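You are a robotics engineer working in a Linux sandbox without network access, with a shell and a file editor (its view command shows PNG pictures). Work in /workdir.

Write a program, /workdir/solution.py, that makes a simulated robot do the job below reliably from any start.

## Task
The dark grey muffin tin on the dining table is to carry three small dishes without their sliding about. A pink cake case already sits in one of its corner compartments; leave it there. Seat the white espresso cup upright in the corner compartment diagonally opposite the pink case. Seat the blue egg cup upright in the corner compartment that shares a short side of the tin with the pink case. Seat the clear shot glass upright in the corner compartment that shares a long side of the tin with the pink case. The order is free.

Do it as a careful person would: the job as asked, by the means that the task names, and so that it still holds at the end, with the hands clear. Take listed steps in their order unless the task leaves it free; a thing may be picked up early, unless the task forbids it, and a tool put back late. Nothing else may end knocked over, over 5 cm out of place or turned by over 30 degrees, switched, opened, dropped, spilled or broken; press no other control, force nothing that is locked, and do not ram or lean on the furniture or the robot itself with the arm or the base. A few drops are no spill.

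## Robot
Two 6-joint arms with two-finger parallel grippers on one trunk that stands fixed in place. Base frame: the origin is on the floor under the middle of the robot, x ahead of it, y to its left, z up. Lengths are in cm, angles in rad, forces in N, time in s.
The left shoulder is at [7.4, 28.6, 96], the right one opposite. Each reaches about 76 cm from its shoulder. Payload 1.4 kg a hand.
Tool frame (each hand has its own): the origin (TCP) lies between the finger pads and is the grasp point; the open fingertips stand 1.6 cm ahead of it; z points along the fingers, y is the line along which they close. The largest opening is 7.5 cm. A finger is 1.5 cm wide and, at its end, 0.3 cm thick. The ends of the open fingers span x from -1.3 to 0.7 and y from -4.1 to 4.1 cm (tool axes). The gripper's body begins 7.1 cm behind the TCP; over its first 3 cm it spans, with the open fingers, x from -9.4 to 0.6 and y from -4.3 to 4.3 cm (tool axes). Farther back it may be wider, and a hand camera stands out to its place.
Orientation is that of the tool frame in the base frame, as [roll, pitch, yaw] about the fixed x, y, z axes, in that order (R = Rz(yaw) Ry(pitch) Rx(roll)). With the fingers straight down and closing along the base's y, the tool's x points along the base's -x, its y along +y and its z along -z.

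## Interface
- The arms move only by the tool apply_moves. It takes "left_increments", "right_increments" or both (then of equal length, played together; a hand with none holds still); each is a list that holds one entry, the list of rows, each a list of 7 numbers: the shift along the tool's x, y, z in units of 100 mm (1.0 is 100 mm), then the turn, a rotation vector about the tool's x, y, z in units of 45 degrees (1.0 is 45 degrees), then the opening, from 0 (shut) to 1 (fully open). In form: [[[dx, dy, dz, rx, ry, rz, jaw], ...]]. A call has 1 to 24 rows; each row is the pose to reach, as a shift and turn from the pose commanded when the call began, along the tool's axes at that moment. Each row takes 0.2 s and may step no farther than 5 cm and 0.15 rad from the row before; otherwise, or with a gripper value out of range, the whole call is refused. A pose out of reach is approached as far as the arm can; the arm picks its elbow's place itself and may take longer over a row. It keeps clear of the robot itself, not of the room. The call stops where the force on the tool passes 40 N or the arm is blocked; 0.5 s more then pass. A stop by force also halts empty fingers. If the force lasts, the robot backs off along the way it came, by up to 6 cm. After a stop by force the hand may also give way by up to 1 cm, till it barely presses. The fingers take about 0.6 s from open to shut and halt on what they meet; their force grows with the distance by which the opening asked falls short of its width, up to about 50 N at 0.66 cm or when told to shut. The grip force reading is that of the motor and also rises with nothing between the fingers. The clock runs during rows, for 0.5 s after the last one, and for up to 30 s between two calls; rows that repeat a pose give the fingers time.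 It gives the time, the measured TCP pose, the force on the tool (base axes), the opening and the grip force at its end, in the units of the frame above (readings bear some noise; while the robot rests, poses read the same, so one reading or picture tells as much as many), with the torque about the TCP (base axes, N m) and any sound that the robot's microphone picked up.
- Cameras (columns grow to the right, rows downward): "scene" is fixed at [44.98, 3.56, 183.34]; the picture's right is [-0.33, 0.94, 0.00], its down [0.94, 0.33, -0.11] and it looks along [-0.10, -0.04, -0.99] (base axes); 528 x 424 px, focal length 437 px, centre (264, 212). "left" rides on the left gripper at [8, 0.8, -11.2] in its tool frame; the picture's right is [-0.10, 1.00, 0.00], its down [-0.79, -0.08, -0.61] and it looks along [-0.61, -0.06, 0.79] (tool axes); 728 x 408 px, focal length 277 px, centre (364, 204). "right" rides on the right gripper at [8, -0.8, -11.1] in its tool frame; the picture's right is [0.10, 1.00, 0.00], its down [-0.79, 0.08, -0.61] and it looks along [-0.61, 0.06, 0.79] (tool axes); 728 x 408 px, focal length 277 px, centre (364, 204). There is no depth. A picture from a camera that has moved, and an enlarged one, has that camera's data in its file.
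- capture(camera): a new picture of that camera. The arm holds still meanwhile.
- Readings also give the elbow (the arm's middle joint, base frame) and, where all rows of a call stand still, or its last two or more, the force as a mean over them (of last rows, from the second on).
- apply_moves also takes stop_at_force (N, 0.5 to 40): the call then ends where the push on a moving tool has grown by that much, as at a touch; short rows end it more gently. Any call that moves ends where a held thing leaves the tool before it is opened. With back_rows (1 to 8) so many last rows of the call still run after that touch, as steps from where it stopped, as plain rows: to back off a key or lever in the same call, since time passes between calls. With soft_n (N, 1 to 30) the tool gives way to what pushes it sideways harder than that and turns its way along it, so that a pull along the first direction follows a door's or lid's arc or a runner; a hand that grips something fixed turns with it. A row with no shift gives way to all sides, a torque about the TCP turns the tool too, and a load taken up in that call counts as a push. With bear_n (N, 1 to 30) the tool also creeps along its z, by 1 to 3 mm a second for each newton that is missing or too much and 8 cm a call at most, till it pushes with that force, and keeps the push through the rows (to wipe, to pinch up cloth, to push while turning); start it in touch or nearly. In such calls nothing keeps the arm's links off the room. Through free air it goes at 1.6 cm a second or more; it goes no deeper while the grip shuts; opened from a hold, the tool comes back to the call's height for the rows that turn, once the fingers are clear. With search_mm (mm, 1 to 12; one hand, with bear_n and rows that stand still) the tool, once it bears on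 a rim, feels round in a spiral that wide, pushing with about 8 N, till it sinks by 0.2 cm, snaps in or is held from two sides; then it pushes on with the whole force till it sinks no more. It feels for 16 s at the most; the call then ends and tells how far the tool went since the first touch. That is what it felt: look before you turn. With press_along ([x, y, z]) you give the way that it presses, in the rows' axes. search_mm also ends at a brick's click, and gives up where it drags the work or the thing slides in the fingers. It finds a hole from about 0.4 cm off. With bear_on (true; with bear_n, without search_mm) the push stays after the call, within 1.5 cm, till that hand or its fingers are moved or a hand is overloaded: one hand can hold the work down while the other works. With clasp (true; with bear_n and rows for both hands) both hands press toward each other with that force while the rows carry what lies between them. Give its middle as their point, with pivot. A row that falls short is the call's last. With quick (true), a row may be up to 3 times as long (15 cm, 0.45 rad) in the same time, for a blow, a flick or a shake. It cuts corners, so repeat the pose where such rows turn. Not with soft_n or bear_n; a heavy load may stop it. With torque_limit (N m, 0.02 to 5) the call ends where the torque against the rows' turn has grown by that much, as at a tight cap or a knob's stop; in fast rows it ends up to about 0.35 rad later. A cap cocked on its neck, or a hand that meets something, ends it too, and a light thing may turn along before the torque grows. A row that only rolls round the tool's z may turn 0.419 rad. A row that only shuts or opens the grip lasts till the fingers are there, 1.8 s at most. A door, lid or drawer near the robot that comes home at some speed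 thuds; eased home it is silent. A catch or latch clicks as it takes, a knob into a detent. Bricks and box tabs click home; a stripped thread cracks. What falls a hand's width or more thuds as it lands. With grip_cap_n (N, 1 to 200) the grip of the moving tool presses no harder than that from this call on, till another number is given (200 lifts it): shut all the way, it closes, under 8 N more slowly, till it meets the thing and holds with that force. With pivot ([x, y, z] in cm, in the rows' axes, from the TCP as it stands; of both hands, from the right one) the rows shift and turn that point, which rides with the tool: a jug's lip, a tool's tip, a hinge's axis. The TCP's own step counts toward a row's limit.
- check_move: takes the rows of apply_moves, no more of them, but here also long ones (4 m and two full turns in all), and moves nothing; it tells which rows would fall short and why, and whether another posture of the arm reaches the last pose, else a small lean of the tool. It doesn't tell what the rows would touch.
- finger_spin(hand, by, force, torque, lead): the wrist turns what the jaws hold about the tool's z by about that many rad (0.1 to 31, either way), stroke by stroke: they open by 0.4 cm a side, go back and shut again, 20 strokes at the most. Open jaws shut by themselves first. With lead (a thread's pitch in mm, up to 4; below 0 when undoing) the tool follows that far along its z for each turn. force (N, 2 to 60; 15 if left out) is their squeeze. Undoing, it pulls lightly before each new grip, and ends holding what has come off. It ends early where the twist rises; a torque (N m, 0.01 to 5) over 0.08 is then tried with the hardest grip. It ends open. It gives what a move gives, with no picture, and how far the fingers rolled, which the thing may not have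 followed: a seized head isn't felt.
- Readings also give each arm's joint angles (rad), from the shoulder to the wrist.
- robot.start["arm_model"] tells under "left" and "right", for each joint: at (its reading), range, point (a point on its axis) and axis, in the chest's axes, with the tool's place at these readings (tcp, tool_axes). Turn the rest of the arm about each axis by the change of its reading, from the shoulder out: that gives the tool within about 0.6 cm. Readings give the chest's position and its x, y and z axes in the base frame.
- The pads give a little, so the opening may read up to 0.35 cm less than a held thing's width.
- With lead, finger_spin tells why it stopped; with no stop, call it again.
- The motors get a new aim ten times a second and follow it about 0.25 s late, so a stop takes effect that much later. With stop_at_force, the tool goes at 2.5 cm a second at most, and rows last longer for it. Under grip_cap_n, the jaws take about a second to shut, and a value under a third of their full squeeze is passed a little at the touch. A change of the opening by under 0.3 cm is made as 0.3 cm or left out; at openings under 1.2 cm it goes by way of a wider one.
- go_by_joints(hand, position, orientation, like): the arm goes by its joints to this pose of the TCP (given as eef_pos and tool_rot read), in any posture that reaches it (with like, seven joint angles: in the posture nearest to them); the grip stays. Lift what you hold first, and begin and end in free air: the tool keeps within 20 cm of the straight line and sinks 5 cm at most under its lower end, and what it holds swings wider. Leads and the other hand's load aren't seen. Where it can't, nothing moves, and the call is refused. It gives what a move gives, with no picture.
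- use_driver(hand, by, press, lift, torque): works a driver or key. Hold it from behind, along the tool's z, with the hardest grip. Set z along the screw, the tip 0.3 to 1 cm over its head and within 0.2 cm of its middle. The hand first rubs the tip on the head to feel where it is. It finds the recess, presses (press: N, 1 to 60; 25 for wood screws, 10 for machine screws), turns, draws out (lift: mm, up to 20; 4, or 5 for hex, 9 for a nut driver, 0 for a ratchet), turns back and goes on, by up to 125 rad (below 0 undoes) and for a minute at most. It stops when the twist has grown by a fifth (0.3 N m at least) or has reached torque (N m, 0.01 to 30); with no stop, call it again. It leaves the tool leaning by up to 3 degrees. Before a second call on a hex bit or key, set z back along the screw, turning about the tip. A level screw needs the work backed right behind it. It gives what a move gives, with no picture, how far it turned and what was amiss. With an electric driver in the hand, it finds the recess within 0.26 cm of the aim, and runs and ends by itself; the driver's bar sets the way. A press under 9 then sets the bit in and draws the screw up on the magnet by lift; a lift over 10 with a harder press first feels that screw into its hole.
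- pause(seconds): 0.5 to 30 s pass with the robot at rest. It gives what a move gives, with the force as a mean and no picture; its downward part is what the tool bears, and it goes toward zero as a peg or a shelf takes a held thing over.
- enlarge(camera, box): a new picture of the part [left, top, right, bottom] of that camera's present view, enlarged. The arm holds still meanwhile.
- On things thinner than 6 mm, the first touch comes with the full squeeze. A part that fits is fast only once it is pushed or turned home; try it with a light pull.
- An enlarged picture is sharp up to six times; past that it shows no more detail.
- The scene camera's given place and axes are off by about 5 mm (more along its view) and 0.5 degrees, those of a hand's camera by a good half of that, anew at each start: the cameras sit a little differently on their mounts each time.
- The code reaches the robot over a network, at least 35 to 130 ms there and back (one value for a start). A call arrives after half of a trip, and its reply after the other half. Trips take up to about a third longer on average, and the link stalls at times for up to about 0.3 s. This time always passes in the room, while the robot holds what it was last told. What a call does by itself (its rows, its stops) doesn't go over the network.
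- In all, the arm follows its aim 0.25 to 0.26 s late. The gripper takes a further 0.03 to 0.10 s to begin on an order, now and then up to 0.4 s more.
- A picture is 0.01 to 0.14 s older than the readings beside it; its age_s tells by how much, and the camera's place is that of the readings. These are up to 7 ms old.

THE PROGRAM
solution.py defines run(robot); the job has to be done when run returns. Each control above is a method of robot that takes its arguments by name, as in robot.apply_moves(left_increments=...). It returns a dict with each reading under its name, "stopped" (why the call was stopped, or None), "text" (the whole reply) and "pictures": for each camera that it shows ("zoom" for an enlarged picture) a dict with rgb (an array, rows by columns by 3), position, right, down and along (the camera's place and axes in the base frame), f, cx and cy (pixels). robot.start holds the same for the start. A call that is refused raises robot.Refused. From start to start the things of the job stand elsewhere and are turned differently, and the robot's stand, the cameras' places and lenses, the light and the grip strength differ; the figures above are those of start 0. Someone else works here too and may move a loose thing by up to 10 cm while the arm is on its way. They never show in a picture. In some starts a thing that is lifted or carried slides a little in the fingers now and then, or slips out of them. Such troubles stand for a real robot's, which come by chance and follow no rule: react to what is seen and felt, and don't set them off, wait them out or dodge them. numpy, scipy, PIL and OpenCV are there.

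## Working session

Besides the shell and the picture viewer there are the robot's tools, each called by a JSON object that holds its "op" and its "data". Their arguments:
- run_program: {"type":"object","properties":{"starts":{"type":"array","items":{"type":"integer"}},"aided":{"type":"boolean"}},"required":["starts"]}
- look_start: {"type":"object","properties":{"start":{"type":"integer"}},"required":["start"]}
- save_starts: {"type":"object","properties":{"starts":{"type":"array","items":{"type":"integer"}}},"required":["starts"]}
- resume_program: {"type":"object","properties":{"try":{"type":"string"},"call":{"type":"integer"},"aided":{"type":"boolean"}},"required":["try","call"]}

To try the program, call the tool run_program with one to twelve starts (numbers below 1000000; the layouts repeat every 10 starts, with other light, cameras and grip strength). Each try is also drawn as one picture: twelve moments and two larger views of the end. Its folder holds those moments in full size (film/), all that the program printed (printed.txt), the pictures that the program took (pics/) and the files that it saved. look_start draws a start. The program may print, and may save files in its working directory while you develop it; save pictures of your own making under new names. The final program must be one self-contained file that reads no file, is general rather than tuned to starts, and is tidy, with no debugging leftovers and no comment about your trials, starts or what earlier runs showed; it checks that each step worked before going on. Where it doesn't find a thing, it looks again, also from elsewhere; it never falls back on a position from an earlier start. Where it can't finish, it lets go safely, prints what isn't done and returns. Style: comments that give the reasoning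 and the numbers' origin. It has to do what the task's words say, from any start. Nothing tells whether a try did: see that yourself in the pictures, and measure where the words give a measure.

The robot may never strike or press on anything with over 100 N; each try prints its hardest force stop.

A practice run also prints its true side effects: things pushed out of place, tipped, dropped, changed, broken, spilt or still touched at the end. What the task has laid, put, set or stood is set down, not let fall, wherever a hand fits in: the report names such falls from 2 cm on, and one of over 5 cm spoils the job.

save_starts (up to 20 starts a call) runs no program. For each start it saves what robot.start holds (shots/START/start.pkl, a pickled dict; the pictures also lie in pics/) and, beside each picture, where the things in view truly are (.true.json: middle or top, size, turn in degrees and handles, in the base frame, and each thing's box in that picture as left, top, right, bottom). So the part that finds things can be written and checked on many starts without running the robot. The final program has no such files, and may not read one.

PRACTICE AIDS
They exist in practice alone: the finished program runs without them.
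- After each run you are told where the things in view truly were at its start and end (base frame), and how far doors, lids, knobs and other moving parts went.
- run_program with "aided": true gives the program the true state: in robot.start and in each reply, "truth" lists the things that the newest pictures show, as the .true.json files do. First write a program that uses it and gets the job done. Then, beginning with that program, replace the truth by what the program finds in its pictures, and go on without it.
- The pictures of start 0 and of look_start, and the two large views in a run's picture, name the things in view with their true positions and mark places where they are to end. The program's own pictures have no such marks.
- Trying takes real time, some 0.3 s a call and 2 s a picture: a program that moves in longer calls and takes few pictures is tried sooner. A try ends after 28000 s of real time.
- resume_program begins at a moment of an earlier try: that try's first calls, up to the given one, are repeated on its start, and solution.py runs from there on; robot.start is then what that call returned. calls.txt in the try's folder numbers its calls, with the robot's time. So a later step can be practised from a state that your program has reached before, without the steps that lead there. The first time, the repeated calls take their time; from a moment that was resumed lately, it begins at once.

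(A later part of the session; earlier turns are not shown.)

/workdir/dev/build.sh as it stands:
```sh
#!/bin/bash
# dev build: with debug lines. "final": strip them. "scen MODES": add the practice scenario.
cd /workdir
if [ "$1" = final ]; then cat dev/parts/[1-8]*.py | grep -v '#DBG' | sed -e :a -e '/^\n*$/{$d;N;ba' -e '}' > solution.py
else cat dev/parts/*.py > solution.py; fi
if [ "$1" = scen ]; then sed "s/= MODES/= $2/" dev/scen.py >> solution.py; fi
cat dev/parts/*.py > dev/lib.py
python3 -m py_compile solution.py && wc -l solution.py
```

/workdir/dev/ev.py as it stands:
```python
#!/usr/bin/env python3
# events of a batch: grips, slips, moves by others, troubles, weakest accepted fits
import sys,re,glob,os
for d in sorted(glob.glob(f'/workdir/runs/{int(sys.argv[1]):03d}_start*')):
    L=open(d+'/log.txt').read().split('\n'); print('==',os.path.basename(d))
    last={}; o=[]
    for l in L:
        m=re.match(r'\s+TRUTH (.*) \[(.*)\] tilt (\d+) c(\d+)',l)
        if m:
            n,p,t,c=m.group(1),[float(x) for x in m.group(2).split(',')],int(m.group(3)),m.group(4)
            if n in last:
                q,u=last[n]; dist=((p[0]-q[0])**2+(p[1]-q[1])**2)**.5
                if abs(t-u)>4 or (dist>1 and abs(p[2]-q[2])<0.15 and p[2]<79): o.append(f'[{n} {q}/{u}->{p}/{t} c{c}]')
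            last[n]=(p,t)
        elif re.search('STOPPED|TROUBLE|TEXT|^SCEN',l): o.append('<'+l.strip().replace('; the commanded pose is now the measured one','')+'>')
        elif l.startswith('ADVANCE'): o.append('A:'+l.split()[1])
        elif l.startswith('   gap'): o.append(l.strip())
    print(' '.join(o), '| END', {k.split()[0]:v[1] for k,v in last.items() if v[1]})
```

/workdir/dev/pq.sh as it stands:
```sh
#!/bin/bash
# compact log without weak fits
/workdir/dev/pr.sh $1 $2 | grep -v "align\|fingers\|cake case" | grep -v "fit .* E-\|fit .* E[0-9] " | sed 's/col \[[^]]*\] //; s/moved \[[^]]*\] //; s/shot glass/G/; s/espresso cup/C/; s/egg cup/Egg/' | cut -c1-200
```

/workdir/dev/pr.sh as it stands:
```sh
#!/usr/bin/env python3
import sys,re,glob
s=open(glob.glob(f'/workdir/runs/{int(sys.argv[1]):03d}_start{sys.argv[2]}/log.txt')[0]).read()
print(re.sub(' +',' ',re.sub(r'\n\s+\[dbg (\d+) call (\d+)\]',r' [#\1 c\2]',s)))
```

{"op": "run_program", "data": {"starts": [80,82,85,86,87,89], "aided": true}}

```text
start 80: the program ran to its end; ended at 262 s after 195 calls; force stops 0; side effects: none; picture: runs/039_start80/film.png
truly, at the start (base frame, cm): espresso cup middle [48.4, -28.3, 78.8], turned -71.0 degrees; muffin tin top [57.3, -17.0, 76.5], turned -90.0 degrees; egg cup middle [51.1, 31.4, 78.4], turned -68.0 degrees; muffin tin top [57.3, 7.0, 76.5], turned -90.0 degrees; shot glass middle [36.9, -27.0, 78.8], turned 161.0 degrees; muffin tin top [40.7, -17.0, 76.4], turned -90.0 degrees; cake case middle [40.7, 7.0, 78.1], turned -90.0 degrees; muffin tin middle [49.0, -5.0, 77.7], turned -90.0 degrees
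truly, at the end (base frame, cm): espresso cup middle [57.3, -17.0, 79.9], turned -56.0 degrees; muffin tin top [57.3, -17.0, 76.5], turned -90.0 degrees; egg cup middle [57.3, 7.1, 78.9], turned 178.0 degrees; muffin tin top [57.3, 7.0, 76.5], turned -90.0 degrees; shot glass middle [40.6, -17.0, 79.2], turned 177.0 degrees; muffin tin top [40.7, -17.0, 76.4], turned -90.0 degrees
Starting afresh, as stopped in row 6 (left hand): the held thing left the tool; the commanded pose is now the measured one.
Starting afresh, as stopped in row 5 (left hand): the held thing left the tool; the commanded pose is now the measured one.

start 82: the program ran to its end; ended at 157 s after 136 calls; force stops 0; side effects: none; picture: runs/039_start82/film.png
truly, at the start (base frame, cm): espresso cup middle [49.5, -27.2, 78.8], turned -7.0 degrees; muffin tin top [57.3, -17.0, 76.5], turned -90.0 degrees; egg cup middle [54.2, 25.1, 78.4], turned 67.0 degrees; muffin tin top [57.3, 7.0, 76.5], turned -90.0 degrees; shot glass middle [38.2, -30.4, 78.8], turned 142.0 degrees; muffin tin top [40.7, -17.0, 76.4], turned -90.0 degrees; cake case middle [40.7, 7.0, 78.1], turned -90.0 degrees; muffin tin middle [49.0, -5.0, 77.7], turned -90.0 degrees
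truly, at the end (base frame, cm): espresso cup middle [57.3, -17.0, 79.9], turned 11.0 degrees; muffin tin top [57.3, -17.0, 76.5], turned -90.0 degrees; egg cup middle [57.4, 6.8, 78.9], turned 37.0 degrees; muffin tin top [57.3, 7.0, 76.5], turned -90.0 degrees; shot glass middle [40.6, -17.0, 79.2], turned 157.0 degrees; muffin tin top [40.7, -17.0, 76.4], turned -90.0 degrees

start 85: the program ran to its end; ended at 193 s after 153 calls; force stops 0; side effects: none; picture: runs/039_start85/film.png
truly, at the start (base frame, cm): espresso cup middle [39.0, -23.0, 78.8], turned 85.0 degrees; muffin tin top [52.3, -12.0, 76.5], turned -90.0 degrees; egg cup middle [45.1, 36.9, 78.4], turned -1.0 degrees; muffin tin top [52.3, 12.0, 76.5], turned -90.0 degrees; shot glass middle [34.2, -30.4, 78.8], turned -87.0 degrees; muffin tin top [35.7, -12.0, 76.4], turned -90.0 degrees; cake case middle [35.7, 12.0, 78.1], turned -90.0 degrees; muffin tin middle [44.0, 0.0, 77.7], turned -90.0 degrees
truly, at the end (base frame, cm): espresso cup middle [52.3, -12.0, 79.9], turned 85.0 degrees; muffin tin top [52.4, -12.0, 76.5], turned -90.0 degrees; egg cup middle [52.2, 11.9, 78.9], turned -45.0 degrees; muffin tin top [52.3, 12.0, 76.5], turned -90.0 degrees; shot glass middle [35.6, -12.0, 79.2], turned -57.0 degrees; muffin tin top [35.7, -12.0, 76.4], turned -90.0 degrees
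Starting afresh, as the egg cup is not where it was.

start 86: the program ran to its end; ended at 176 s after 137 calls; force stops 0; side effects: none; picture: runs/039_start86/film.png
truly, at the start (base frame, cm): espresso cup middle [49.7, -27.9, 78.8], turned -25.0 degrees; muffin tin top [57.3, -17.0, 76.5], turned -90.0 degrees; egg cup middle [49.8, 18.5, 78.4], turned -174.0 degrees; muffin tin top [57.3, 7.0, 76.5], turned -90.0 degrees; shot glass middle [39.4, -33.0, 78.8], turned 104.0 degrees; muffin tin top [40.7, -17.0, 76.4], turned -90.0 degrees; cake case middle [40.7, 7.0, 78.1], turned -90.0 degrees; muffin tin middle [49.0, -5.0, 77.7], turned -90.0 degrees
truly, at the end (base frame, cm): espresso cup middle [57.3, -17.0, 79.9], turned -10.0 degrees; muffin tin top [57.3, -17.0, 76.5], turned -90.0 degrees; egg cup middle [57.5, 6.8, 78.9], turned 170.0 degrees; muffin tin top [57.3, 7.0, 76.5], turned -90.0 degrees; shot glass middle [40.7, -17.0, 79.2], turned 120.0 degrees; muffin tin top [40.7, -17.0, 76.4], turned -90.0 degrees

start 87: the program ran to its end; ended at 161 s after 136 calls; force stops 0; side effects: none; picture: runs/039_start87/film.png
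truly, at the start (base frame, cm): espresso cup middle [52.1, -28.9, 78.8], turned 97.0 degrees; muffin tin top [62.3, -17.0, 76.5], turned -90.0 degrees; egg cup middle [54.4, 29.4, 78.4], turned -28.0 degrees; muffin tin top [62.3, 7.0, 76.5], turned -90.0 degrees; shot glass middle [44.5, -34.0, 78.8], turned 80.0 degrees; muffin tin top [45.7, -17.0, 76.4], turned -90.0 degrees; cake case middle [45.7, 7.0, 78.1], turned -90.0 degrees; muffin tin middle [54.0, -5.0, 77.7], turned -90.0 degrees
truly, at the end (base frame, cm): espresso cup middle [62.4, -17.0, 79.9], turned 111.0 degrees; muffin tin top [62.4, -17.0, 76.5], turned -90.0 degrees; egg cup middle [62.5, 6.9, 78.9], turned -58.0 degrees; muffin tin top [62.3, 7.0, 76.5], turned -90.0 degrees; shot glass middle [45.8, -16.9, 79.2], turned 95.0 degrees; muffin tin top [45.7, -17.0, 76.4], turned -90.0 degrees

start 89: the program ran to its end; ended at 211 s after 165 calls; force stops 0; side effects: none; picture: runs/039_start89/film.png
truly, at the start (base frame, cm): espresso cup middle [48.8, -26.9, 78.8], turned 90.0 degrees; muffin tin top [57.3, -17.0, 76.5], turned -90.0 degrees; egg cup middle [42.7, 30.1, 78.4], turned -47.0 degrees; muffin tin top [57.3, 7.0, 76.5], turned -90.0 degrees; shot glass middle [41.2, -29.7, 78.8], turned -95.0 degrees; muffin tin top [40.7, -17.0, 76.4], turned -90.0 degrees; cake case middle [40.7, 7.0, 78.1], turned -90.0 degrees; muffin tin middle [49.0, -5.0, 77.7], turned -90.0 degrees
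truly, at the end (base frame, cm): espresso cup middle [57.3, -17.0, 79.9], turned 124.0 degrees; muffin tin top [57.3, -17.0, 76.5], turned -90.0 degrees; egg cup middle [57.5, 7.0, 78.9], turned -77.0 degrees; muffin tin top [57.3, 7.0, 76.5], turned -90.0 degrees; shot glass middle [40.5, -17.1, 79.2], turned -174.0 degrees; muffin tin top [40.7, -17.0, 76.4], turned -90.0 degrees
Starting afresh, as stopped in row 10 (right hand): the held thing left the tool; the commanded pose is now the measured one.
```

```bash
cd /workdir; for s in 80 82 85 86 87 89; do echo == $s; grep -h "SCEN\|^   held\|TRUTH muffin\|TROUBLE\|   down" runs/039_start$s/log.txt | sed 's/^ *//; s/\] \[.*\]/]/; s/  */ /g' | tr '\n' ';' | sed 's/SCEN/\nSCEN/g' | cut -c1-420; echo; done; grep -n -A22 "SCEN slide" runs/039_start86/log.txt | grep -v "dbg\|fit " | cut -c1-150 | head -60
```

```text
== 80
TRUTH muffin tin [49.0, -5.0, 77.7] tilt 0 c0;
SCEN slide egg cup 1.15 early;held [ 0.59 -0.01 0.97] ;TROUBLE stopped in row 6 (left hand): the held thing left the tool; the commanded pose is now the measured one;TROUBLE stopped in row 5 (left hand): the held thing left the tool; the commanded pose is now the measured one;
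SCEN slide shot glass 1.68 late;held [-0.16 -0.01 0.81] ;held [-0.16 -0.01 0.84] ;held [-0.16 -0.01 0.86] ;held [-0.19 -0.01 0.91] ;held [-0.19 -0.01 0.92] ;down [-0.01 -0.05 0.13];
SCEN slide espresso cup 1.78 late;held [ 0.52 -0.01 0.88] ;held [ 0.52 -0.01 0.88] ;held [ 0.52 -0.01 0.87] ;held [ 0.52 -0.01 0.87] ;held [ 0.52 -0.01 0.87] ;down [-0. -0. 0.02];TRUTH muffin tin [49.0, -5.0, 77.7] tilt 1 c139;TRUTH muffin tin [49.0, -5.0, 77.7] tilt 0 c140;held [-0.38 0.01 0.57] ;held [-0.39 -0.01 0.58] ;held [-0.38 0. 0.58] ;held [-0.37 0. 0.57] ;held [-0.38 -0.03 0.58] UNSURE;held [-0.38 -0.03 0.5

== 82
TRUTH muffin tin [49.0, -5.0, 77.7] tilt 0 c0;
SCEN slide egg cup 1.15 early;held [ 0.56 -0. 0.92] ;held [ 0.57 -0.01 0.91] ;held [ 0.58 -0.01 0.9 ] ;held [ 0.58 -0.01 0.89] ;held [ 0.57 -0.01 0.92] ;held [ 0.57 -0.01 0.92] ;down [ 0.06 -0.15 0.06];
SCEN slide shot glass 1.49 early;held [-0.14 0.02 0.67] ;held [-0.14 0.01 0.67] ;held [-0.11 0. 0.63] ;held [-0.11 0. 0.63] ;held [-0.1 0.01 0.63] ;held [-0.1 0.01 0.63] ;down [-0.02 0.04 0.1 ];
SCEN slide espresso cup 1.31 early;held [0.45 0.04 0.49] ;held [0.55 0.03 0.49] ;held [0.55 0.03 0.5 ] ;held [0.56 0.03 0.48] ;held [0.56 0.03 0.49] ;down [0.01 0.04 0.01];

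== 85
TRUTH muffin tin [44.0, 0.0, 77.7] tilt 0 c0;TROUBLE the egg cup is not where it was;
SCEN slide egg cup 1.17 late;held [ 0.13 -0.01 0.93] ;held [ 0.14 -0.01 0.91] ;held [ 0.14 -0.01 0.91] ;held [ 0.14 -0.01 0.91] ;held [ 0.14 -0.01 0.91] ;down [-0.09 -0.14 0.03];
SCEN slide shot glass 1.41 late;held [-0.01 -0.01 0.64] ;held [-0.08 0.02 0.76] ;held [-0.01 -0.01 0.64] ;held [-0.01 -0.01 0.63] ;held [-0.01 -0. 0.63] ;down [ 0.01 -0.01 0.11];
SCEN slide espresso cup 1.64 late;held [-0.01 0.03 0.77] ;held [-0.01 0.03 0.79] ;held [-0.01 0.03 0.79] ;held [-0.01 0.02 0.78] ;held [-0.01 0.03 0.78] ;down [ 0.06 -0.01 0.14];

== 86
TRUTH muffin tin [49.0, -5.0, 77.7] tilt 0 c0;
SCEN slide egg cup 1.17 early;held [0.77 0. 0.91] ;held [0.78 0.01 0.91] ;held [0.78 0.01 0.9 ] ;held [0.79 0.01 0.89] ;held [0.79 0.01 0.89] ;TRUTH muffin tin [49.0, -5.0, 77.7] tilt 1 c42;held [0.79 0.01 0.89] ;down [ 0.13 -0.08 0.05];TRUTH muffin tin [49.0, -5.0, 77.7] tilt 0 c43;
SCEN slide shot glass 1.31 late;held [-0.1 -0.01 0.08] ;held [-0.16 -0.02 0.25] ;held [-0.16 -0.01 0.25] ;held [-0.15 -0.01 0.24] ;held [-0.15 -0.01 0.25] ;down [0.04 0.02 0.14];
SCEN slide espresso cup 1.64 late;held [ 0.48 -0.03 0.81] ;held [ 0.49 -0.03 0.81] ;held [ 0.49 -0.03 0.81] ;held [ 0.49 -0.03 0.8 ] ;held [ 0.49 -0.04 0.79] ;down [-0.06 0.01 0.08];

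== 87
TRUTH muffin tin [54.0, -5.0, 77.7] tilt 0 c0;
SCEN slide egg cup 1.13 late;held [ 0.46 -0.02 0.85] ;held [ 0.46 -0.01 0.84] ;held [ 0.46 -0.01 0.84] ;held [ 0.46 -0.01 0.84] ;held [ 0.45 -0.01 0.85] ;down [ 0.14 -0.16 0.05];
SCEN slide shot glass 1.66 late;held [-0.16 -0. 0.69] ;held [-0.15 -0.01 0.69] ;held [-0.15 -0.01 0.68] ;held [-0.14 -0.01 0.68] ;held [-0.14 -0.01 0.67] ;down [0.15 0.01 0.11];
SCEN slide espresso cup 1.46 late;held [0.55 0.04 0.58] ;held [0.55 0.04 0.58] ;held [0.55 0.04 0.57] ;held [0.56 0.04 0.57] ;held [0.55 0.04 0.56] ;down [0.04 0.04 0.02];

== 89
TRUTH muffin tin [49.0, -5.0, 77.7] tilt 0 c0;
SCEN slide egg cup 1.18 late;held [ 0.5 -0. 0.89] ;held [ 0.51 -0. 0.89] ;held [ 0.51 -0. 0.88] ;held [ 0.51 -0. 0.88] ;held [ 0.5 -0. 0.9] ;down [ 0.07 -0.13 0.01];
SCEN slide shot glass 1.68 late;held [-0.04 0. 0.59] ;TROUBLE stopped in row 10 (right hand): the held thing left the tool; the commanded pose is now the measured one;held [-0.1 0. -0.24] ;held [-0.23 0.03 0.01] ;held [-0.23 0.04 0.01] ;held [-0.23 0.03 0. ] ;held [-0.23 0.03 -0. ] ;down [ 0.08 -0.01 -0.07];
SCEN slide espresso cup 1.71 early;held [0.24 0.01 0.92] ;held [0.25 0.01 0.91] ;held [0.25 0.01 0.91] ;held [0.25 0.01 0.9 ] ;held [0.25 0.01 0.9 ] ;down [-0. 0.05 0.03];

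52:SCEN slide egg cup 1.17 early
53-   PLAN stage 0 cost 0.9 goal [56.5  7.2 78.8] tilt 0 left grip [-0.2  0.  -0. ] pitch 30 z [ 0.43 -0.25 -0.87] y [0.5  0.87 0.  ] gap 5.8
54-      TRUTH egg cup [49.4, 18.6, 81.6] tilt 1 c23
55-   move left [49.3 18.5 85.6] miss [-0.3   0.08 -0.33] gap 4.43 elbow 1.80
56-   align left 0.85 w7.1 rot [-0.  -0.1 -0.1] shift [ 0.03 -0.04  0.09]
63-   held [0.77 0.   0.91] [-0.52  0.01 -0.86] 
64-   PLAN stage 0 cost 0.8 goal [56.5  7.2 78.8] tilt 0 left grip [0.8 0.  0.9] pitch 31 z [ 0.45 -0.26 -0.86] y [0.51 0.86 0.01] gap 6.0
65-      TRUTH egg cup [49.4, 18.6, 83.2] tilt 1 c26
66-   move left [49.1 18.6 86.9] miss [-0.05  0.   -0.11] gap 4.43 elbow 1.77
67-      TRUTH egg cup [51.8, 16.1, 83.4] tilt 1 c27
68-   move left [51.5 16.  86.9] miss [-0.11  0.06  0.04] gap 4.43 elbow 1.59
69-   align left 0.87 w7.3 rot [-0.  -0.  -0.2] shift [ 0.02 -0.04  0.01]
--
182:SCEN slide shot glass 1.31 late
183-   PLAN stage 0 cost 0.1 goal [ 39.8 -16.8  79.2] tilt 0 right grip [ 0.   0.  -0.7] pitch -0 z [-0. -0. -1.] y [-0.26  0.97  0.  ] gap 5.8
184-      TRUTH shot glass [39.3, -32.8, 82.3] tilt 1 c69
185-   move right [ 38.4 -32.5  85.6] miss [-0.13 -0.11 -0.14] gap 4.37 elbow 1.72
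186-   PLAN stage 0 cost 0.1 goal [ 39.8 -16.8  79.2] tilt 0 right grip [ 0.   0.  -0.7] pitch -0 z [-0. -0. -1.] y [-0.26  0.97  0.  ] gap 5.8
187-      TRUTH shot glass [41.0, -26.0, 82.4] tilt 0 c70
188-   move right [ 39.9 -25.8  85.6] miss [ 0.09  0.09 -0.11] gap 4.37 elbow 1.62
189-   align right 0.89 w5.3 rot [ 0.  -0.  -0.1] shift [-0.   -0.02  0.07]
197-   held [-0.1  -0.01  0.08] [ 0.01 -0.   -1.  ] 
198-      TRUTH shot glass [40.8, -17.0, 83.2] tilt 0 c73
199-   move right [ 39.8 -16.8  86.5] miss [-0.06 -0.05 -0.06] gap 4.37 elbow 1.50
200-   align right 0.90 w3.6 rot [0.2 0.1 0. ] shift [-0.01  0.01 -0.03]
--
309:SCEN slide espresso cup 1.64 late
310-   PLAN stage 0 cost 0.4 goal [ 56.4 -16.9  79.9] tilt 0 right grip [-0.4  0.  -0.6] pitch 25 z [ 0.41  0.11 -0.91] y [-0.26  0.97  0.  ] gap 7.7
311-      TRUTH espresso cup [49.5, -27.8, 81.5] tilt 1 c110
312-   move right [ 48.9 -27.7  85.6] miss [-0.15 -0.02 -0.37] gap 6.01 elbow 1.74
313-   PLAN stage 0 cost 0.4 goal [ 56.4 -16.9  79.9] tilt 0 right grip [-0.4  0.  -0.6] pitch 25 z [ 0.41  0.11 -0.91] y [-0.26  0.97  0.  ] gap 7.7
314-      TRUTH espresso cup [50.3, -26.9, 81.6] tilt 1 c111
315-   move right [ 49.8 -26.7  85.6] miss [-0.17  0.17 -0.28] gap 6.01 elbow 1.68
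316-      TRUTH espresso cup [50.3, -26.8, 81.6] tilt 1 c112
317-   align right 0.87 w4.6 rot [ 0.  -0.1  0.2] shift [0.03 0.03 0.06]
319-      TRUTH espresso cup [50.3, -26.9, 81.6] tilt 1 c113
325-   held [ 0.48 -0.03  0.81] [-0.43 -0.   -0.9 ] 
326-      TRUTH espresso cup [50.2, -26.8, 83.6] tilt 1 c114
327-   move right [ 49.6 -26.6  87.3] miss [-0.01  0.02  0.01] gap 6.01 elbow 1.63
328-      TRUTH espresso cup [57.0, -17.0, 83.3] tilt 0 c115
329-   move right [ 56.4 -16.9  87.3] miss [-0.08  0.18 -0.19] gap 6.01 elbow 1.12
330-   align right 0.86 w4.2 rot [ 0.1 -0.1  0.1] shift [0.07 0.08 0.12]
```

```bash
cd /workdir; dev/pq.sh 039 80 | tail -95 | cut -c1-170
```

```text
 move right [ 57.9 -17.1 84.6] miss [ 0.02 -0.07 0.05] gap 5.85 elbow 1.09
 TRUTH C [57.1, -17.1, 80.7] tilt 0 c135
 fit C E63 0.82 at [ 1.7 -0.01 3.36] tilt 155 hd -180 [#87 c135]
 fit C E63 0.82 at [ 1.7 -0.01 3.35] tilt 155 hd -180 [#88 c135]
 fit C E63 0.82 at [ 1.7 -0.01 3.35] tilt 155 hd -180 [#89 c135]
 held [ 0.52 -0.01 0.87] [-0.43 -0. -0.9 ] 
 TRUTH C [57.3, -17.0, 79.9] tilt 0 c136
 touch right [ 57.9 -17.1 83.4] miss [0.04 0.01 0.23] gap 5.85 elbow 1.11
 fit C E58 0.82 at [ 1.7 -0.01 3.36] tilt 155 hd -180 [#91 c138]
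 fit C E58 0.82 at [ 1.7 -0.01 3.36] tilt 155 hd -180 [#92 c138]
 fit C E36 0.66 at [1.4 0.02 3.78] tilt 156 hd -180 [#93 c138]
 held [ 0.52 -0.01 0.87] [-0.43 -0. -0.9 ] 
 down [-0. -0. 0.02]
 TRUTH G [40.6, -17.0, 79.2] tilt 1 c139
 TRUTH muffin tin [49.0, -5.0, 77.7] tilt 1 c139
 TRUTH G [40.6, -17.0, 79.2] tilt 0 c140
 TRUTH muffin tin [49.0, -5.0, 77.7] tilt 0 c140
 move right [ 55.4 -17.6 89.1] miss [0.49 0.06 0.58] gap 7.5 elbow 1.18
 fit C E61 0.81 at [ 57.77 -17.12 79.89] tilt 0 hd 72 [#95 c144]
 move right [ 23.3 -50.7 98. ] miss [ 0.1 -0.14 0.4 ] gap 7.5 elbow 1.89
SURVEY tin [49.48 -5.13 79.35] [-0.001 1. 0. ]
 fit G E56 0.80 at [ 41.13 -17.18 79.47] tilt 1 hd -173 [#96 c147]
 fit Egg E55 0.83 at [59.87 29.68 78.28] tilt 87 hd -79 [#97 c148]
 HINTS Egg [([59.9, 29.7, 78.2], 85, 55)] [#98 c148]
ADVANCE Egg
 move left [56.1 29.7 88.5] miss [-0.02 0.12 0.07] gap 7.5 elbow 0.98
 fit Egg E45 0.86 at [59.9 29.54 78.15] tilt 87 hd -79 [#100 c151]
 fit Egg E44 0.84 at [59.84 29.54 78.21] tilt 86 hd -79 [#101 c151]
 fit Egg E45 0.86 at [59.9 29.54 78.14] tilt 87 hd -79 [#102 c151]
 PLAN stage 0 cost 10.1 goal [57.8 6.9 78.8] tilt 0 left grip [-0.4 0. 0.6] pitch 60 z [ 0.34 0.51 -0.79] y [0.84 0.21 0.5 ] gap 5.4
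 move left [56.1 29.9 90.7] miss [-0.04 -0.07 -0.57] gap 7.5 elbow 0.90
 move left [58. 24.2 92.4] miss [ 0.22 -0.23 0.22] gap 7.5 elbow 0.68
 move left [58. 24.2 83.7] miss [-0.07 0.1 0.48] gap 5.51 elbow 0.89
 fit Egg E49 0.83 at [59.92 29.94 78.25] tilt 87 hd -78 [#103 c157]
 grip error [ 0.03 0.08 -6.57]
 move left [59. 26.1 81.3] miss [-0.29 -0.01 -0.21] gap 5.51 elbow 0.87
 fit Egg E37 0.80 at [59.97 29.88 78.39] tilt 87 hd -79 [#104 c160]
 grip error [ 0.08 -0.37 -2.78]
 TRUTH Egg [59.3, 29.8, 78.2] tilt 87 c161
 move left [60.1 27.6 79.1] miss [-0.08 -0.18 0.14] gap 5.51 elbow 0.80
 fit Egg E32 0.77 at [59.96 29.88 78.34] tilt 87 hd -80 [#105 c163]
 grip error [-0.09 0.16 -0.15]
 TRUTH Egg [59.5, 29.9, 78.2] tilt 87 c164
 gap 4.47
 PLAN stage 0 cost 1.7 goal [57.8 6.9 78.8] tilt 0 left grip [-0.3 0. 0.7] pitch 59 z [ 0.61 -0.61 -0.51] y [0.71 0.71 0. ] gap 6.0
 TRUTH Egg [59.2, 30.0, 84.4] tilt 87 c165
 move left [60.2 27.7 85.7] miss [-0.18 0.07 -0.35] gap 4.47 elbow 0.71
 fit Egg E17 0.46 at [1.66 0.06 1.91] tilt 121 hd -179 [#106 c167]
 fit Egg E33 0.80 at [1.72 0.07 1.71] tilt 119 hd -178 [#107 c167]
 fit Egg E34 0.80 at [1.72 0.07 1.72] tilt 119 hd -178 [#108 c167]
 held [-0.38 0.01 0.57] [-0.88 -0.03 -0.48] 
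 PLAN stage 0 cost 1.9 goal [57.8 6.9 78.8] tilt 0 left grip [-0.4 0. 0.6] pitch 61 z [ 0.62 -0.62 -0.48] y [ 0.7 0.72 -0.03] gap 6.0
 TRUTH Egg [60.8, 24.5, 85.3] tilt 62 c168
 TRUTH Egg [61.2, 17.4, 85.7] tilt 36 c169
 move left [61.9 16.3 88. ] miss [-0.24 -0.15 -0.01] gap 4.47 elbow 1.16
 fit Egg E36 0.83 at [1.72 0.07 1.72] tilt 119 hd -178 [#110 c171]
 fit Egg E36 0.83 at [1.72 0.07 1.73] tilt 118 hd -178 [#111 c171]
 fit Egg E36 0.83 at [1.72 0.07 1.73] tilt 118 hd -178 [#112 c171]
 held [-0.39 -0.01 0.58] [-0.88 -0.03 -0.48] 
 TRUTH Egg [57.3, 7.3, 84.1] tilt 0 c172
 move left [57.3 7.3 86.4] miss [0.05 0.12 0.01] gap 4.47 elbow 1.75
 fit Egg E32 0.83 at [1.73 0.07 1.72] tilt 118 hd -178 [#114 c174]
 fit Egg E32 0.82 at [1.73 0.07 1.71] tilt 118 hd -178 [#115 c174]
 fit Egg E32 0.82 at [1.73 0.07 1.71] tilt 118 hd -178 [#116 c174]
 held [-0.38 0. 0.58] [-0.88 -0.03 -0.48] 
 TRUTH Egg [57.0, 6.9, 82.3] tilt 0 c175
 move left [57.3 7.4 84.8] miss [-0.25 -0.21 -0.25] gap 4.47 elbow 1.77
 TRUTH Egg [56.9, 7.2, 82.1] tilt 0 c176
 move left [57.3 7.4 84.8] miss [-0.19 0.35 -0.32] gap 4.47 elbow 1.76
 TRUTH Egg [57.2, 7.3, 82.7] tilt 1 c177
 move left [57.3 7.4 84.8] miss [-0.05 0.13 0.21] gap 4.47 elbow 1.77
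 fit Egg E31 0.83 at [1.74 0.07 1.71] tilt 118 hd -178 [#118 c179]
 fit Egg E31 0.84 at [1.75 0.07 1.69] tilt 118 hd -178 [#119 c179]
 fit Egg E31 0.84 at [1.75 0.07 1.69] tilt 118 hd -178 [#120 c179]
 held [-0.37 0. 0.57] [-0.88 -0.03 -0.47] 
 TRUTH Egg [57.4, 7.2, 79.8] tilt 1 c180
 move left [57.3 7.3 82.2] miss [ 0.09 0.11 -0.06] gap 4.47 elbow 1.77
 fit Egg E14 0.52 at [0.61 0.12 3.13] tilt 121 hd -179 [#123 c182]
 held [-0.38 -0.03 0.58] [-0.88 -0.02 -0.47] UNSURE
 TRUTH Egg [57.3, 7.1, 79.0] tilt 1 c183
 touch left [57.3 7.4 80.9] miss [-0.11 -0.07 0.33] gap 4.47 elbow 1.78
 held [-0.38 -0.03 0.58] [-0.88 -0.02 -0.47] UNSURE
 down [-0.52 -0.28 0.21]
 TRUTH Egg [57.3, 7.1, 78.9] tilt 0 c187
 move left [53.1 10.8 84.4] miss [ 0.47 -0.12 0.93] gap 6.07 elbow 2.00
 fit Egg E27 0.63 at [57.72 6.62 78.96] tilt 1 hd -50 [#128 c191]
 fit Egg E17 0.48 at [57.43 6.72 78.99] tilt 1 hd -46 [#129 c191]
 fit Egg E19 0.64 at [55.98 8.24 79.15] tilt 11 hd -50 [#130 c191]
 fit Egg E12 0.53 at [59.88 4.77 78.81] tilt 4 hd -28 [#131 c191]
 fit Egg E16 0.52 at [57.49 6.93 78.97] tilt 11 hd -50 [#132 c191]
 move left [23.4 50.7 98. ] miss [0.07 0.4 0.09] gap 7.46 elbow 1.86
SURVEY tin [49.46 -5.13 79.35] [-0.001 1. 0. ]
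 fit G E56 0.80 at [ 41.12 -17.17 79.47] tilt 1 hd -169 [#133 c194]
 fit C E102 0.92 at [ 57.79 -17.13 80.07] tilt 0 hd 133 [#134 c195] [#135 c195]
```

```bash
cd /workdir; dev/build.sh; cp -r dev/parts dev/parts_v6
```

```text
1862 solution.py
```

{"op": "run_program", "data": {"starts": [200,201,202,203,204,205,206,207,208,209,211,216], "aided": true}}

```text
start 200: the program ran to its end; ended at 179 s after 159 calls; force stops 0; side effects: none; picture: runs/040_start200/film.png
truly, at the start (base frame, cm): espresso cup middle [48.4, -28.3, 78.8], turned -71.0 degrees; muffin tin top [57.3, -17.0, 76.5], turned -90.0 degrees; egg cup middle [51.1, 31.4, 78.4], turned -68.0 degrees; muffin tin top [57.3, 7.0, 76.5], turned -90.0 degrees; shot glass middle [36.9, -27.0, 78.8], turned 161.0 degrees; muffin tin top [40.7, -17.0, 76.4], turned -90.0 degrees; cake case middle [40.7, 7.0, 78.1], turned -90.0 degrees; muffin tin middle [49.0, -5.0, 77.7], turned -90.0 degrees
truly, at the end (base frame, cm): espresso cup middle [57.3, -17.0, 79.9], turned -56.0 degrees; muffin tin top [57.3, -17.0, 76.5], turned -90.0 degrees; egg cup middle [57.2, 6.9, 78.9], turned -99.0 degrees; muffin tin top [57.3, 7.0, 76.5], turned -90.0 degrees; shot glass middle [40.6, -17.0, 79.2], turned 177.0 degrees; muffin tin top [40.6, -17.0, 76.4], turned -90.0 degrees
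Starting afresh, as the shot glass is not where it was.

start 201: the program ran to its end; ended at 164 s after 145 calls; force stops 0; side effects: none; picture: runs/040_start201/film.png
truly, at the start (base frame, cm): espresso cup middle [46.0, -29.0, 78.8], turned -90.0 degrees; muffin tin top [52.3, -17.0, 76.5], turned -90.0 degrees; egg cup middle [44.1, 19.1, 78.4], turned 95.0 degrees; muffin tin top [52.3, 7.0, 76.5], turned -90.0 degrees; shot glass middle [38.1, -30.1, 78.8], turned -90.0 degrees; muffin tin top [35.7, -17.0, 76.4], turned -90.0 degrees; cake case middle [35.7, 7.0, 78.1], turned -90.0 degrees; muffin tin middle [44.0, -5.0, 77.7], turned -90.0 degrees
truly, at the end (base frame, cm): espresso cup middle [52.3, -17.0, 79.9], turned -74.0 degrees; muffin tin top [52.4, -17.0, 76.6], turned -90.0 degrees; egg cup middle [52.3, 6.9, 79.0], turned 79.0 degrees; muffin tin top [52.3, 7.0, 76.6], turned -90.0 degrees; shot glass middle [35.7, -17.0, 79.2], turned -60.0 degrees

start 202: the program ran to its end; ended at 154 s after 135 calls; force stops 0; side effects: none; picture: runs/040_start202/film.png
truly, at the start (base frame, cm): espresso cup middle [49.5, -27.2, 78.8], turned -7.0 degrees; muffin tin top [57.3, -17.0, 76.5], turned -90.0 degrees; egg cup middle [54.2, 25.1, 78.4], turned 67.0 degrees; muffin tin top [57.3, 7.0, 76.5], turned -90.0 degrees; shot glass middle [38.2, -30.4, 78.8], turned 142.0 degrees; muffin tin top [40.7, -17.0, 76.4], turned -90.0 degrees; cake case middle [40.7, 7.0, 78.1], turned -90.0 degrees; muffin tin middle [49.0, -5.0, 77.7], turned -90.0 degrees
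truly, at the end (base frame, cm): espresso cup middle [57.3, -17.0, 79.9], turned 8.0 degrees; muffin tin top [57.3, -17.0, 76.5], turned -90.0 degrees; egg cup middle [57.2, 7.0, 78.9], turned 37.0 degrees; muffin tin top [57.3, 7.0, 76.5], turned -90.0 degrees; shot glass middle [40.7, -17.0, 79.2], turned 157.0 degrees; muffin tin top [40.7, -17.0, 76.4], turned -90.0 degrees

start 203: the program ran to its end; ended at 158 s after 138 calls; force stops 0; side effects: none; picture: runs/040_start203/film.png
truly, at the start (base frame, cm): espresso cup middle [50.4, -28.3, 78.8], turned 94.0 degrees; muffin tin top [57.3, -17.0, 76.5], turned -90.0 degrees; egg cup middle [43.2, 24.0, 78.4], turned -103.0 degrees; muffin tin top [57.3, 7.0, 76.5], turned -90.0 degrees; shot glass middle [36.9, -27.9, 78.8], turned -173.0 degrees; muffin tin top [40.7, -17.0, 76.4], turned -90.0 degrees; cake case middle [40.7, 7.0, 78.1], turned -90.0 degrees; muffin tin middle [49.0, -5.0, 77.7], turned -90.0 degrees
truly, at the end (base frame, cm): espresso cup middle [57.3, -17.1, 79.9], turned 102.0 degrees; muffin tin top [57.3, -17.1, 76.5], turned -90.0 degrees; egg cup middle [57.6, 6.9, 78.9], turned -131.0 degrees; muffin tin top [57.4, 6.9, 76.5], turned -90.0 degrees; shot glass middle [40.8, -16.8, 79.2], turned -161.0 degrees; muffin tin top [40.6, -17.0, 76.4], turned -90.0 degrees

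start 204: the program ran to its end; ended at 175 s after 143 calls; force stops 0; side effects: none; picture: runs/040_start204/film.png
truly, at the start (base frame, cm): espresso cup middle [46.0, -28.2, 78.8], turned 49.0 degrees; muffin tin top [52.3, -17.0, 76.5], turned -90.0 degrees; egg cup middle [48.7, 32.4, 78.4], turned 135.0 degrees; muffin tin top [52.3, 7.0, 76.5], turned -90.0 degrees; shot glass middle [32.9, -30.1, 78.8], turned -16.0 degrees; muffin tin top [35.7, -17.0, 76.4], turned -90.0 degrees; cake case middle [35.7, 7.0, 78.1], turned -90.0 degrees; muffin tin middle [44.0, -5.0, 77.7], turned -90.0 degrees
truly, at the end (base frame, cm): espresso cup middle [52.4, -16.9, 79.9], turned 65.0 degrees; muffin tin top [52.4, -16.9, 76.5], turned -90.0 degrees; egg cup middle [52.3, 7.0, 78.9], turned 77.0 degrees; muffin tin top [52.3, 7.1, 76.5], turned -90.0 degrees; shot glass middle [35.6, -17.1, 79.2], turned 15.0 degrees

start 205: the program ran to its end; ended at 227 s after 186 calls; force stops 0; side effects: none; picture: runs/040_start205/film.png
truly, at the start (base frame, cm): espresso cup middle [39.0, -23.0, 78.8], turned 85.0 degrees; muffin tin top [52.3, -12.0, 76.5], turned -90.0 degrees; egg cup middle [45.1, 36.9, 78.4], turned -1.0 degrees; muffin tin top [52.3, 12.0, 76.5], turned -90.0 degrees; shot glass middle [34.2, -30.4, 78.8], turned -87.0 degrees; muffin tin top [35.7, -12.0, 76.4], turned -90.0 degrees; cake case middle [35.7, 12.0, 78.1], turned -90.0 degrees; muffin tin middle [44.0, 0.0, 77.7], turned -90.0 degrees
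truly, at the end (base frame, cm): espresso cup middle [52.3, -12.2, 79.9], turned 86.0 degrees; muffin tin top [52.3, -12.2, 76.5], turned -91.0 degrees; egg cup middle [52.8, 11.6, 78.9], turned -131.0 degrees; muffin tin top [52.6, 11.8, 76.5], turned -91.0 degrees; shot glass middle [35.7, -11.9, 79.2], turned -58.0 degrees; muffin tin top [35.7, -12.0, 76.4], turned -91.0 degrees; cake case middle [36.0, 12.0, 78.3], turned -91.0 degrees
Starting afresh, as the egg cup is not where it was.
Starting afresh, as stopped in row 11 (left hand): the held thing left the tool; the commanded pose is now the measured one.

start 206: the program ran to its end; ended at 163 s after 141 calls; force stops 0; side effects: none; picture: runs/040_start206/film.png
truly, at the start (base frame, cm): espresso cup middle [49.7, -27.9, 78.8], turned -25.0 degrees; muffin tin top [57.3, -17.0, 76.5], turned -90.0 degrees; egg cup middle [49.8, 18.5, 78.4], turned -174.0 degrees; muffin tin top [57.3, 7.0, 76.5], turned -90.0 degrees; shot glass middle [39.4, -33.0, 78.8], turned 104.0 degrees; muffin tin top [40.7, -17.0, 76.4], turned -90.0 degrees; cake case middle [40.7, 7.0, 78.1], turned -90.0 degrees; muffin tin middle [49.0, -5.0, 77.7], turned -90.0 degrees
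truly, at the end (base frame, cm): espresso cup middle [57.3, -16.9, 79.9], turned -10.0 degrees; muffin tin top [57.4, -16.9, 76.5], turned -90.0 degrees; egg cup middle [57.3, 7.1, 78.9], turned 171.0 degrees; muffin tin top [57.3, 7.1, 76.5], turned -90.0 degrees; shot glass middle [40.8, -16.9, 79.2], turned 123.0 degrees; muffin tin top [40.7, -17.0, 76.4], turned -90.0 degrees

start 207: the program ran to its end; ended at 176 s after 141 calls; force stops 0; side effects: none; picture: runs/040_start207/film.png
truly, at the start (base frame, cm): espresso cup middle [52.1, -28.9, 78.8], turned 97.0 degrees; muffin tin top [62.3, -17.0, 76.5], turned -90.0 degrees; egg cup middle [54.4, 29.4, 78.4], turned -28.0 degrees; muffin tin top [62.3, 7.0, 76.5], turned -90.0 degrees; shot glass middle [44.5, -34.0, 78.8], turned 80.0 degrees; muffin tin top [45.7, -17.0, 76.4], turned -90.0 degrees; cake case middle [45.7, 7.0, 78.1], turned -90.0 degrees; muffin tin middle [54.0, -5.0, 77.7], turned -90.0 degrees
truly, at the end (base frame, cm): espresso cup middle [62.4, -16.9, 79.9], turned 111.0 degrees; muffin tin top [62.4, -17.0, 76.5], turned -90.0 degrees; egg cup middle [62.3, 7.0, 78.9], turned -43.0 degrees; muffin tin top [62.3, 7.0, 76.5], turned -90.0 degrees; shot glass middle [45.7, -17.0, 79.2], turned 95.0 degrees; muffin tin top [45.7, -17.0, 76.4], turned -90.0 degrees

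start 208: the program ran to its end; ended at 174 s after 157 calls; force stops 0; side effects: none; picture: runs/040_start208/film.png
truly, at the start (base frame, cm): espresso cup middle [51.0, -29.0, 78.8], turned -90.0 degrees; muffin tin top [57.3, -17.0, 76.5], turned -90.0 degrees; egg cup middle [42.0, 32.2, 78.4], turned -100.0 degrees; muffin tin top [57.3, 7.0, 76.5], turned -90.0 degrees; shot glass middle [38.5, -35.2, 78.8], turned 155.0 degrees; muffin tin top [40.7, -17.0, 76.4], turned -90.0 degrees; cake case middle [40.7, 7.0, 78.1], turned -90.0 degrees; muffin tin middle [49.0, -5.0, 77.7], turned -90.0 degrees
truly, at the end (base frame, cm): espresso cup middle [57.3, -17.0, 79.9], turned -75.0 degrees; muffin tin top [57.3, -17.0, 76.5], turned -90.0 degrees; egg cup middle [57.4, 7.0, 78.9], turned -129.0 degrees; muffin tin top [57.3, 7.0, 76.5], turned -90.0 degrees; shot glass middle [40.6, -16.9, 79.2], turned -153.0 degrees; muffin tin top [40.7, -17.0, 76.4], turned -90.0 degrees
Starting afresh, as the shot glass is not where it was.

start 209: the program ran to its end; ended at 159 s after 136 calls; force stops 0; side effects: none; picture: runs/040_start209/film.png
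truly, at the start (base frame, cm): espresso cup middle [48.8, -26.9, 78.8], turned 90.0 degrees; muffin tin top [57.3, -17.0, 76.5], turned -90.0 degrees; egg cup middle [42.7, 30.1, 78.4], turned -47.0 degrees; muffin tin top [57.3, 7.0, 76.5], turned -90.0 degrees; shot glass middle [41.2, -29.7, 78.8], turned -95.0 degrees; muffin tin top [40.7, -17.0, 76.4], turned -90.0 degrees; cake case middle [40.7, 7.0, 78.1], turned -90.0 degrees; muffin tin middle [49.0, -5.0, 77.7], turned -90.0 degrees
truly, at the end (base frame, cm): espresso cup middle [57.3, -17.0, 79.9], turned 120.0 degrees; muffin tin top [57.3, -17.0, 76.5], turned -90.0 degrees; egg cup middle [57.3, 6.8, 78.9], turned -77.0 degrees; muffin tin top [57.3, 7.0, 76.5], turned -90.0 degrees; shot glass middle [40.6, -17.0, 79.2], turned -80.0 degrees; muffin tin top [40.7, -17.0, 76.4], turned -90.0 degrees

start 211: the program ran to its end; ended at 161 s after 139 calls; force stops 0; side effects: none; picture: runs/040_start211/film.png
truly, at the start (base frame, cm): espresso cup middle [46.0, -29.0, 78.8], turned -90.0 degrees; muffin tin top [52.3, -17.0, 76.5], turned -90.0 degrees; egg cup middle [44.1, 19.1, 78.4], turned 95.0 degrees; muffin tin top [52.3, 7.0, 76.5], turned -90.0 degrees; shot glass middle [38.1, -30.1, 78.8], turned -90.0 degrees; muffin tin top [35.7, -17.0, 76.4], turned -90.0 degrees; cake case middle [35.7, 7.0, 78.1], turned -90.0 degrees; muffin tin middle [44.0, -5.0, 77.7], turned -90.0 degrees
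truly, at the end (base frame, cm): espresso cup middle [52.3, -17.0, 79.9], turned -73.0 degrees; muffin tin top [52.3, -17.0, 76.5], turned -90.0 degrees; egg cup middle [52.3, 7.0, 78.9], turned 76.0 degrees; muffin tin top [52.3, 7.0, 76.5], turned -90.0 degrees; shot glass middle [35.8, -16.9, 79.2], turned -60.0 degrees; muffin tin top [35.7, -17.0, 76.4], turned -90.0 degrees

start 216: the program ran to its end; ended at 184 s after 156 calls; force stops 0; side effects: none; picture: runs/040_start216/film.png
truly, at the start (base frame, cm): espresso cup middle [49.7, -27.9, 78.8], turned -25.0 degrees; muffin tin top [57.3, -17.0, 76.5], turned -90.0 degrees; egg cup middle [49.8, 18.5, 78.4], turned -174.0 degrees; muffin tin top [57.3, 7.0, 76.5], turned -90.0 degrees; shot glass middle [39.4, -33.0, 78.8], turned 104.0 degrees; muffin tin top [40.7, -17.0, 76.4], turned -90.0 degrees; cake case middle [40.7, 7.0, 78.1], turned -90.0 degrees; muffin tin middle [49.0, -5.0, 77.7], turned -90.0 degrees
truly, at the end (base frame, cm): espresso cup middle [57.3, -17.0, 79.9], turned -10.0 degrees; muffin tin top [57.4, -17.0, 76.5], turned -90.0 degrees; egg cup middle [57.3, 6.9, 78.9], turned 170.0 degrees; muffin tin top [57.3, 7.0, 76.5], turned -90.0 degrees; shot glass middle [40.6, -17.0, 79.2], turned 142.0 degrees; muffin tin top [40.7, -17.0, 76.4], turned -90.0 degrees
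Starting afresh, as the shot glass is not where it was.
```

```bash
cd /workdir; python3 dev/ev.py 40 | cut -c1-420; echo; for d in runs/040_*; do echo $d unsure $(grep -c UNSURE $d/log.txt) / $(grep -c "^   held" $d/log.txt) $(grep "TRUTH muffin" $d/log.txt | sed 's/ *TRUTH muffin tin//' | tr '\n' ' ' | cut -c1-200); done; grep -B14 "TRUTH muffin.*\(44.[1-9]\|-0.[1-9]\)" runs/040_start205/log.txt | grep -v "dbg\|fit " | cut -c1-150 | head -40
```

```text
== 040_start200
A:egg gap 4.44 A:shot [shot glass [36.9, -27.0, 78.8]/0->[38.2, -32.9, 78.8]/0 c61] [shot glass [38.2, -32.9, 78.8]/0->[38.7, -34.9, 78.8]/0 c62] <TROUBLE the shot glass is not where it was> A:shot gap 4.38 A:espresso gap 5.8 | END {'espresso': 1}
== 040_start201
A:egg gap 4.46 A:shot gap 4.39 A:espresso gap 6.04 | END {'espresso': 1, 'egg': 1, 'shot': 1, 'cake': 1, 'muffin': 1}
== 040_start202
A:egg gap 4.45 A:shot gap 4.25 A:espresso gap 5.97 | END {'espresso': 1}
== 040_start203
A:egg gap 4.45 A:shot gap 4.34 A:espresso gap 6.05 | END {'espresso': 1}
== 040_start204
A:egg gap 4.42 A:shot gap 4.39 A:espresso gap 6.02 | END {}
== 040_start205
A:egg [egg cup [45.1, 36.9, 78.4]/0->[45.1, 45.1, 78.4]/0 c16] <TROUBLE the egg cup is not where it was> A:egg gap 4.48 [egg cup [45.0, 45.1, 83.0]/0->[49.6, 42.2, 78.2]/86 c46] <STOPPED stopped in row 11 (left hand): the held thing left the tool c46 2.7 7.49> <TROUBLE stopped in row 11 (left hand): the held thing left the tool> A:shot gap 4.41 A:espresso gap 5.81 A:egg gap 4.48 [egg cup [49.3, 42.1, 84.7]/86->[52.7,
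== 040_start206
A:egg gap 4.49 A:shot gap 4.29 A:espresso gap 6.01 | END {}
== 040_start207
A:egg gap 4.44 A:shot gap 4.32 A:espresso gap 6.0 | END {'espresso': 1}
== 040_start208
A:egg gap 4.44 A:shot [shot glass [38.5, -35.2, 78.8]/0->[40.2, -41.0, 78.8]/0 c61] <TROUBLE the shot glass is not where it was> A:shot gap 4.32 A:espresso gap 6.05 | END {}
== 040_start209
A:egg gap 4.46 A:shot gap 4.38 A:espresso gap 5.84 | END {'espresso': 1}
== 040_start211
A:egg gap 4.45 A:shot gap 4.42 A:espresso gap 6.05 | END {'espresso': 1}
== 040_start216
A:egg gap 4.5 A:shot [shot glass [39.4, -33.0, 78.8]/0->[42.0, -38.5, 78.8]/0 c58] [shot glass [42.0, -38.5, 78.8]/0->[42.8, -40.1, 78.8]/0 c59] <TROUBLE the shot glass is not where it was> A:shot gap 4.4 A:espresso gap 6.0 | END {}

runs/040_start200 unsure 0 / 18 [49.0, -5.0, 77.7] tilt 0 c0 [48.9, -5.1, 77.7] tilt 0 c47 [48.9, -5.0, 77.7] tilt 0 c146
runs/040_start201 unsure 0 / 18 [44.0, -5.0, 77.7] tilt 0 c0 [44.0, -5.0, 77.8] tilt 1 c136
runs/040_start202 unsure 0 / 17 [49.0, -5.0, 77.7] tilt 0 c0
runs/040_start203 unsure 0 / 18 [49.0, -5.0, 77.7] tilt 0 c0
runs/040_start204 unsure 0 / 18 [44.0, -5.0, 77.7] tilt 0 c0
runs/040_start205 unsure 2 / 19 [44.0, 0.0, 77.7] tilt 0 c0 [44.1, -0.1, 77.7] tilt 0 c174 [44.2, -0.1, 77.7] tilt 0 c177 [44.1, -0.1, 77.7] tilt 0 c178
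runs/040_start206 unsure 0 / 18 [49.0, -5.0, 77.7] tilt 0 c0
runs/040_start207 unsure 0 / 18 [54.0, -5.0, 77.7] tilt 0 c0
runs/040_start208 unsure 0 / 18 [49.0, -5.0, 77.7] tilt 0 c0
runs/040_start209 unsure 0 / 17 [49.0, -5.0, 77.7] tilt 0 c0
runs/040_start211 unsure 0 / 18 [44.0, -5.0, 77.7] tilt 0 c0
runs/040_start216 unsure 0 / 18 [49.0, -5.0, 77.7] tilt 0 c0
   held [-0.58  0.01  0.23] [-0.87  0.05 -0.49] 
      TRUTH egg cup [52.3, 11.9, 79.8] tilt 1 c171
   move left [51.6 12.6 81.9] miss [-0.01 -0.04 -0.16] gap 4.48 elbow 2.19
   align left 0.67 w5.0 rot [-0.2 -0.3  0.7] shift [ 0.69  0.14 -0.72]
   held [-0.57 -0.01  0.23] [-0.87  0.04 -0.49] UNSURE
      TRUTH espresso cup [52.3, -12.1, 79.9] tilt 0 c174
      TRUTH egg cup [52.7, 11.7, 78.9] tilt 0 c174
      TRUTH muffin tin [44.1, -0.1, 77.7] tilt 0 c174
      TRUTH cake case [35.9, 12.0, 78.3] tilt 0 c174
   touch left [51.7 12.6 80.6] miss [ 0.1  -0.2   0.64] gap 4.48 elbow 2.17
   align left 0.93 w4.8 rot [-0.3 -0.1  0. ] shift [0.03 0.02 0.35]
      TRUTH espresso cup [52.3, -12.2, 79.9] tilt 0 c176
      TRUTH egg cup [52.8, 11.6, 78.9] tilt 0 c176
   held [-0.57 -0.01  0.23] [-0.87  0.04 -0.49] UNSURE
   down [ 0.1  -0.27  0.18]
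      TRUTH muffin tin [44.2, -0.1, 77.7] tilt 0 c177
      TRUTH cake case [36.0, 12.0, 78.3] tilt 0 c177
      TRUTH muffin tin [44.1, -0.1, 77.7] tilt 0 c178
```

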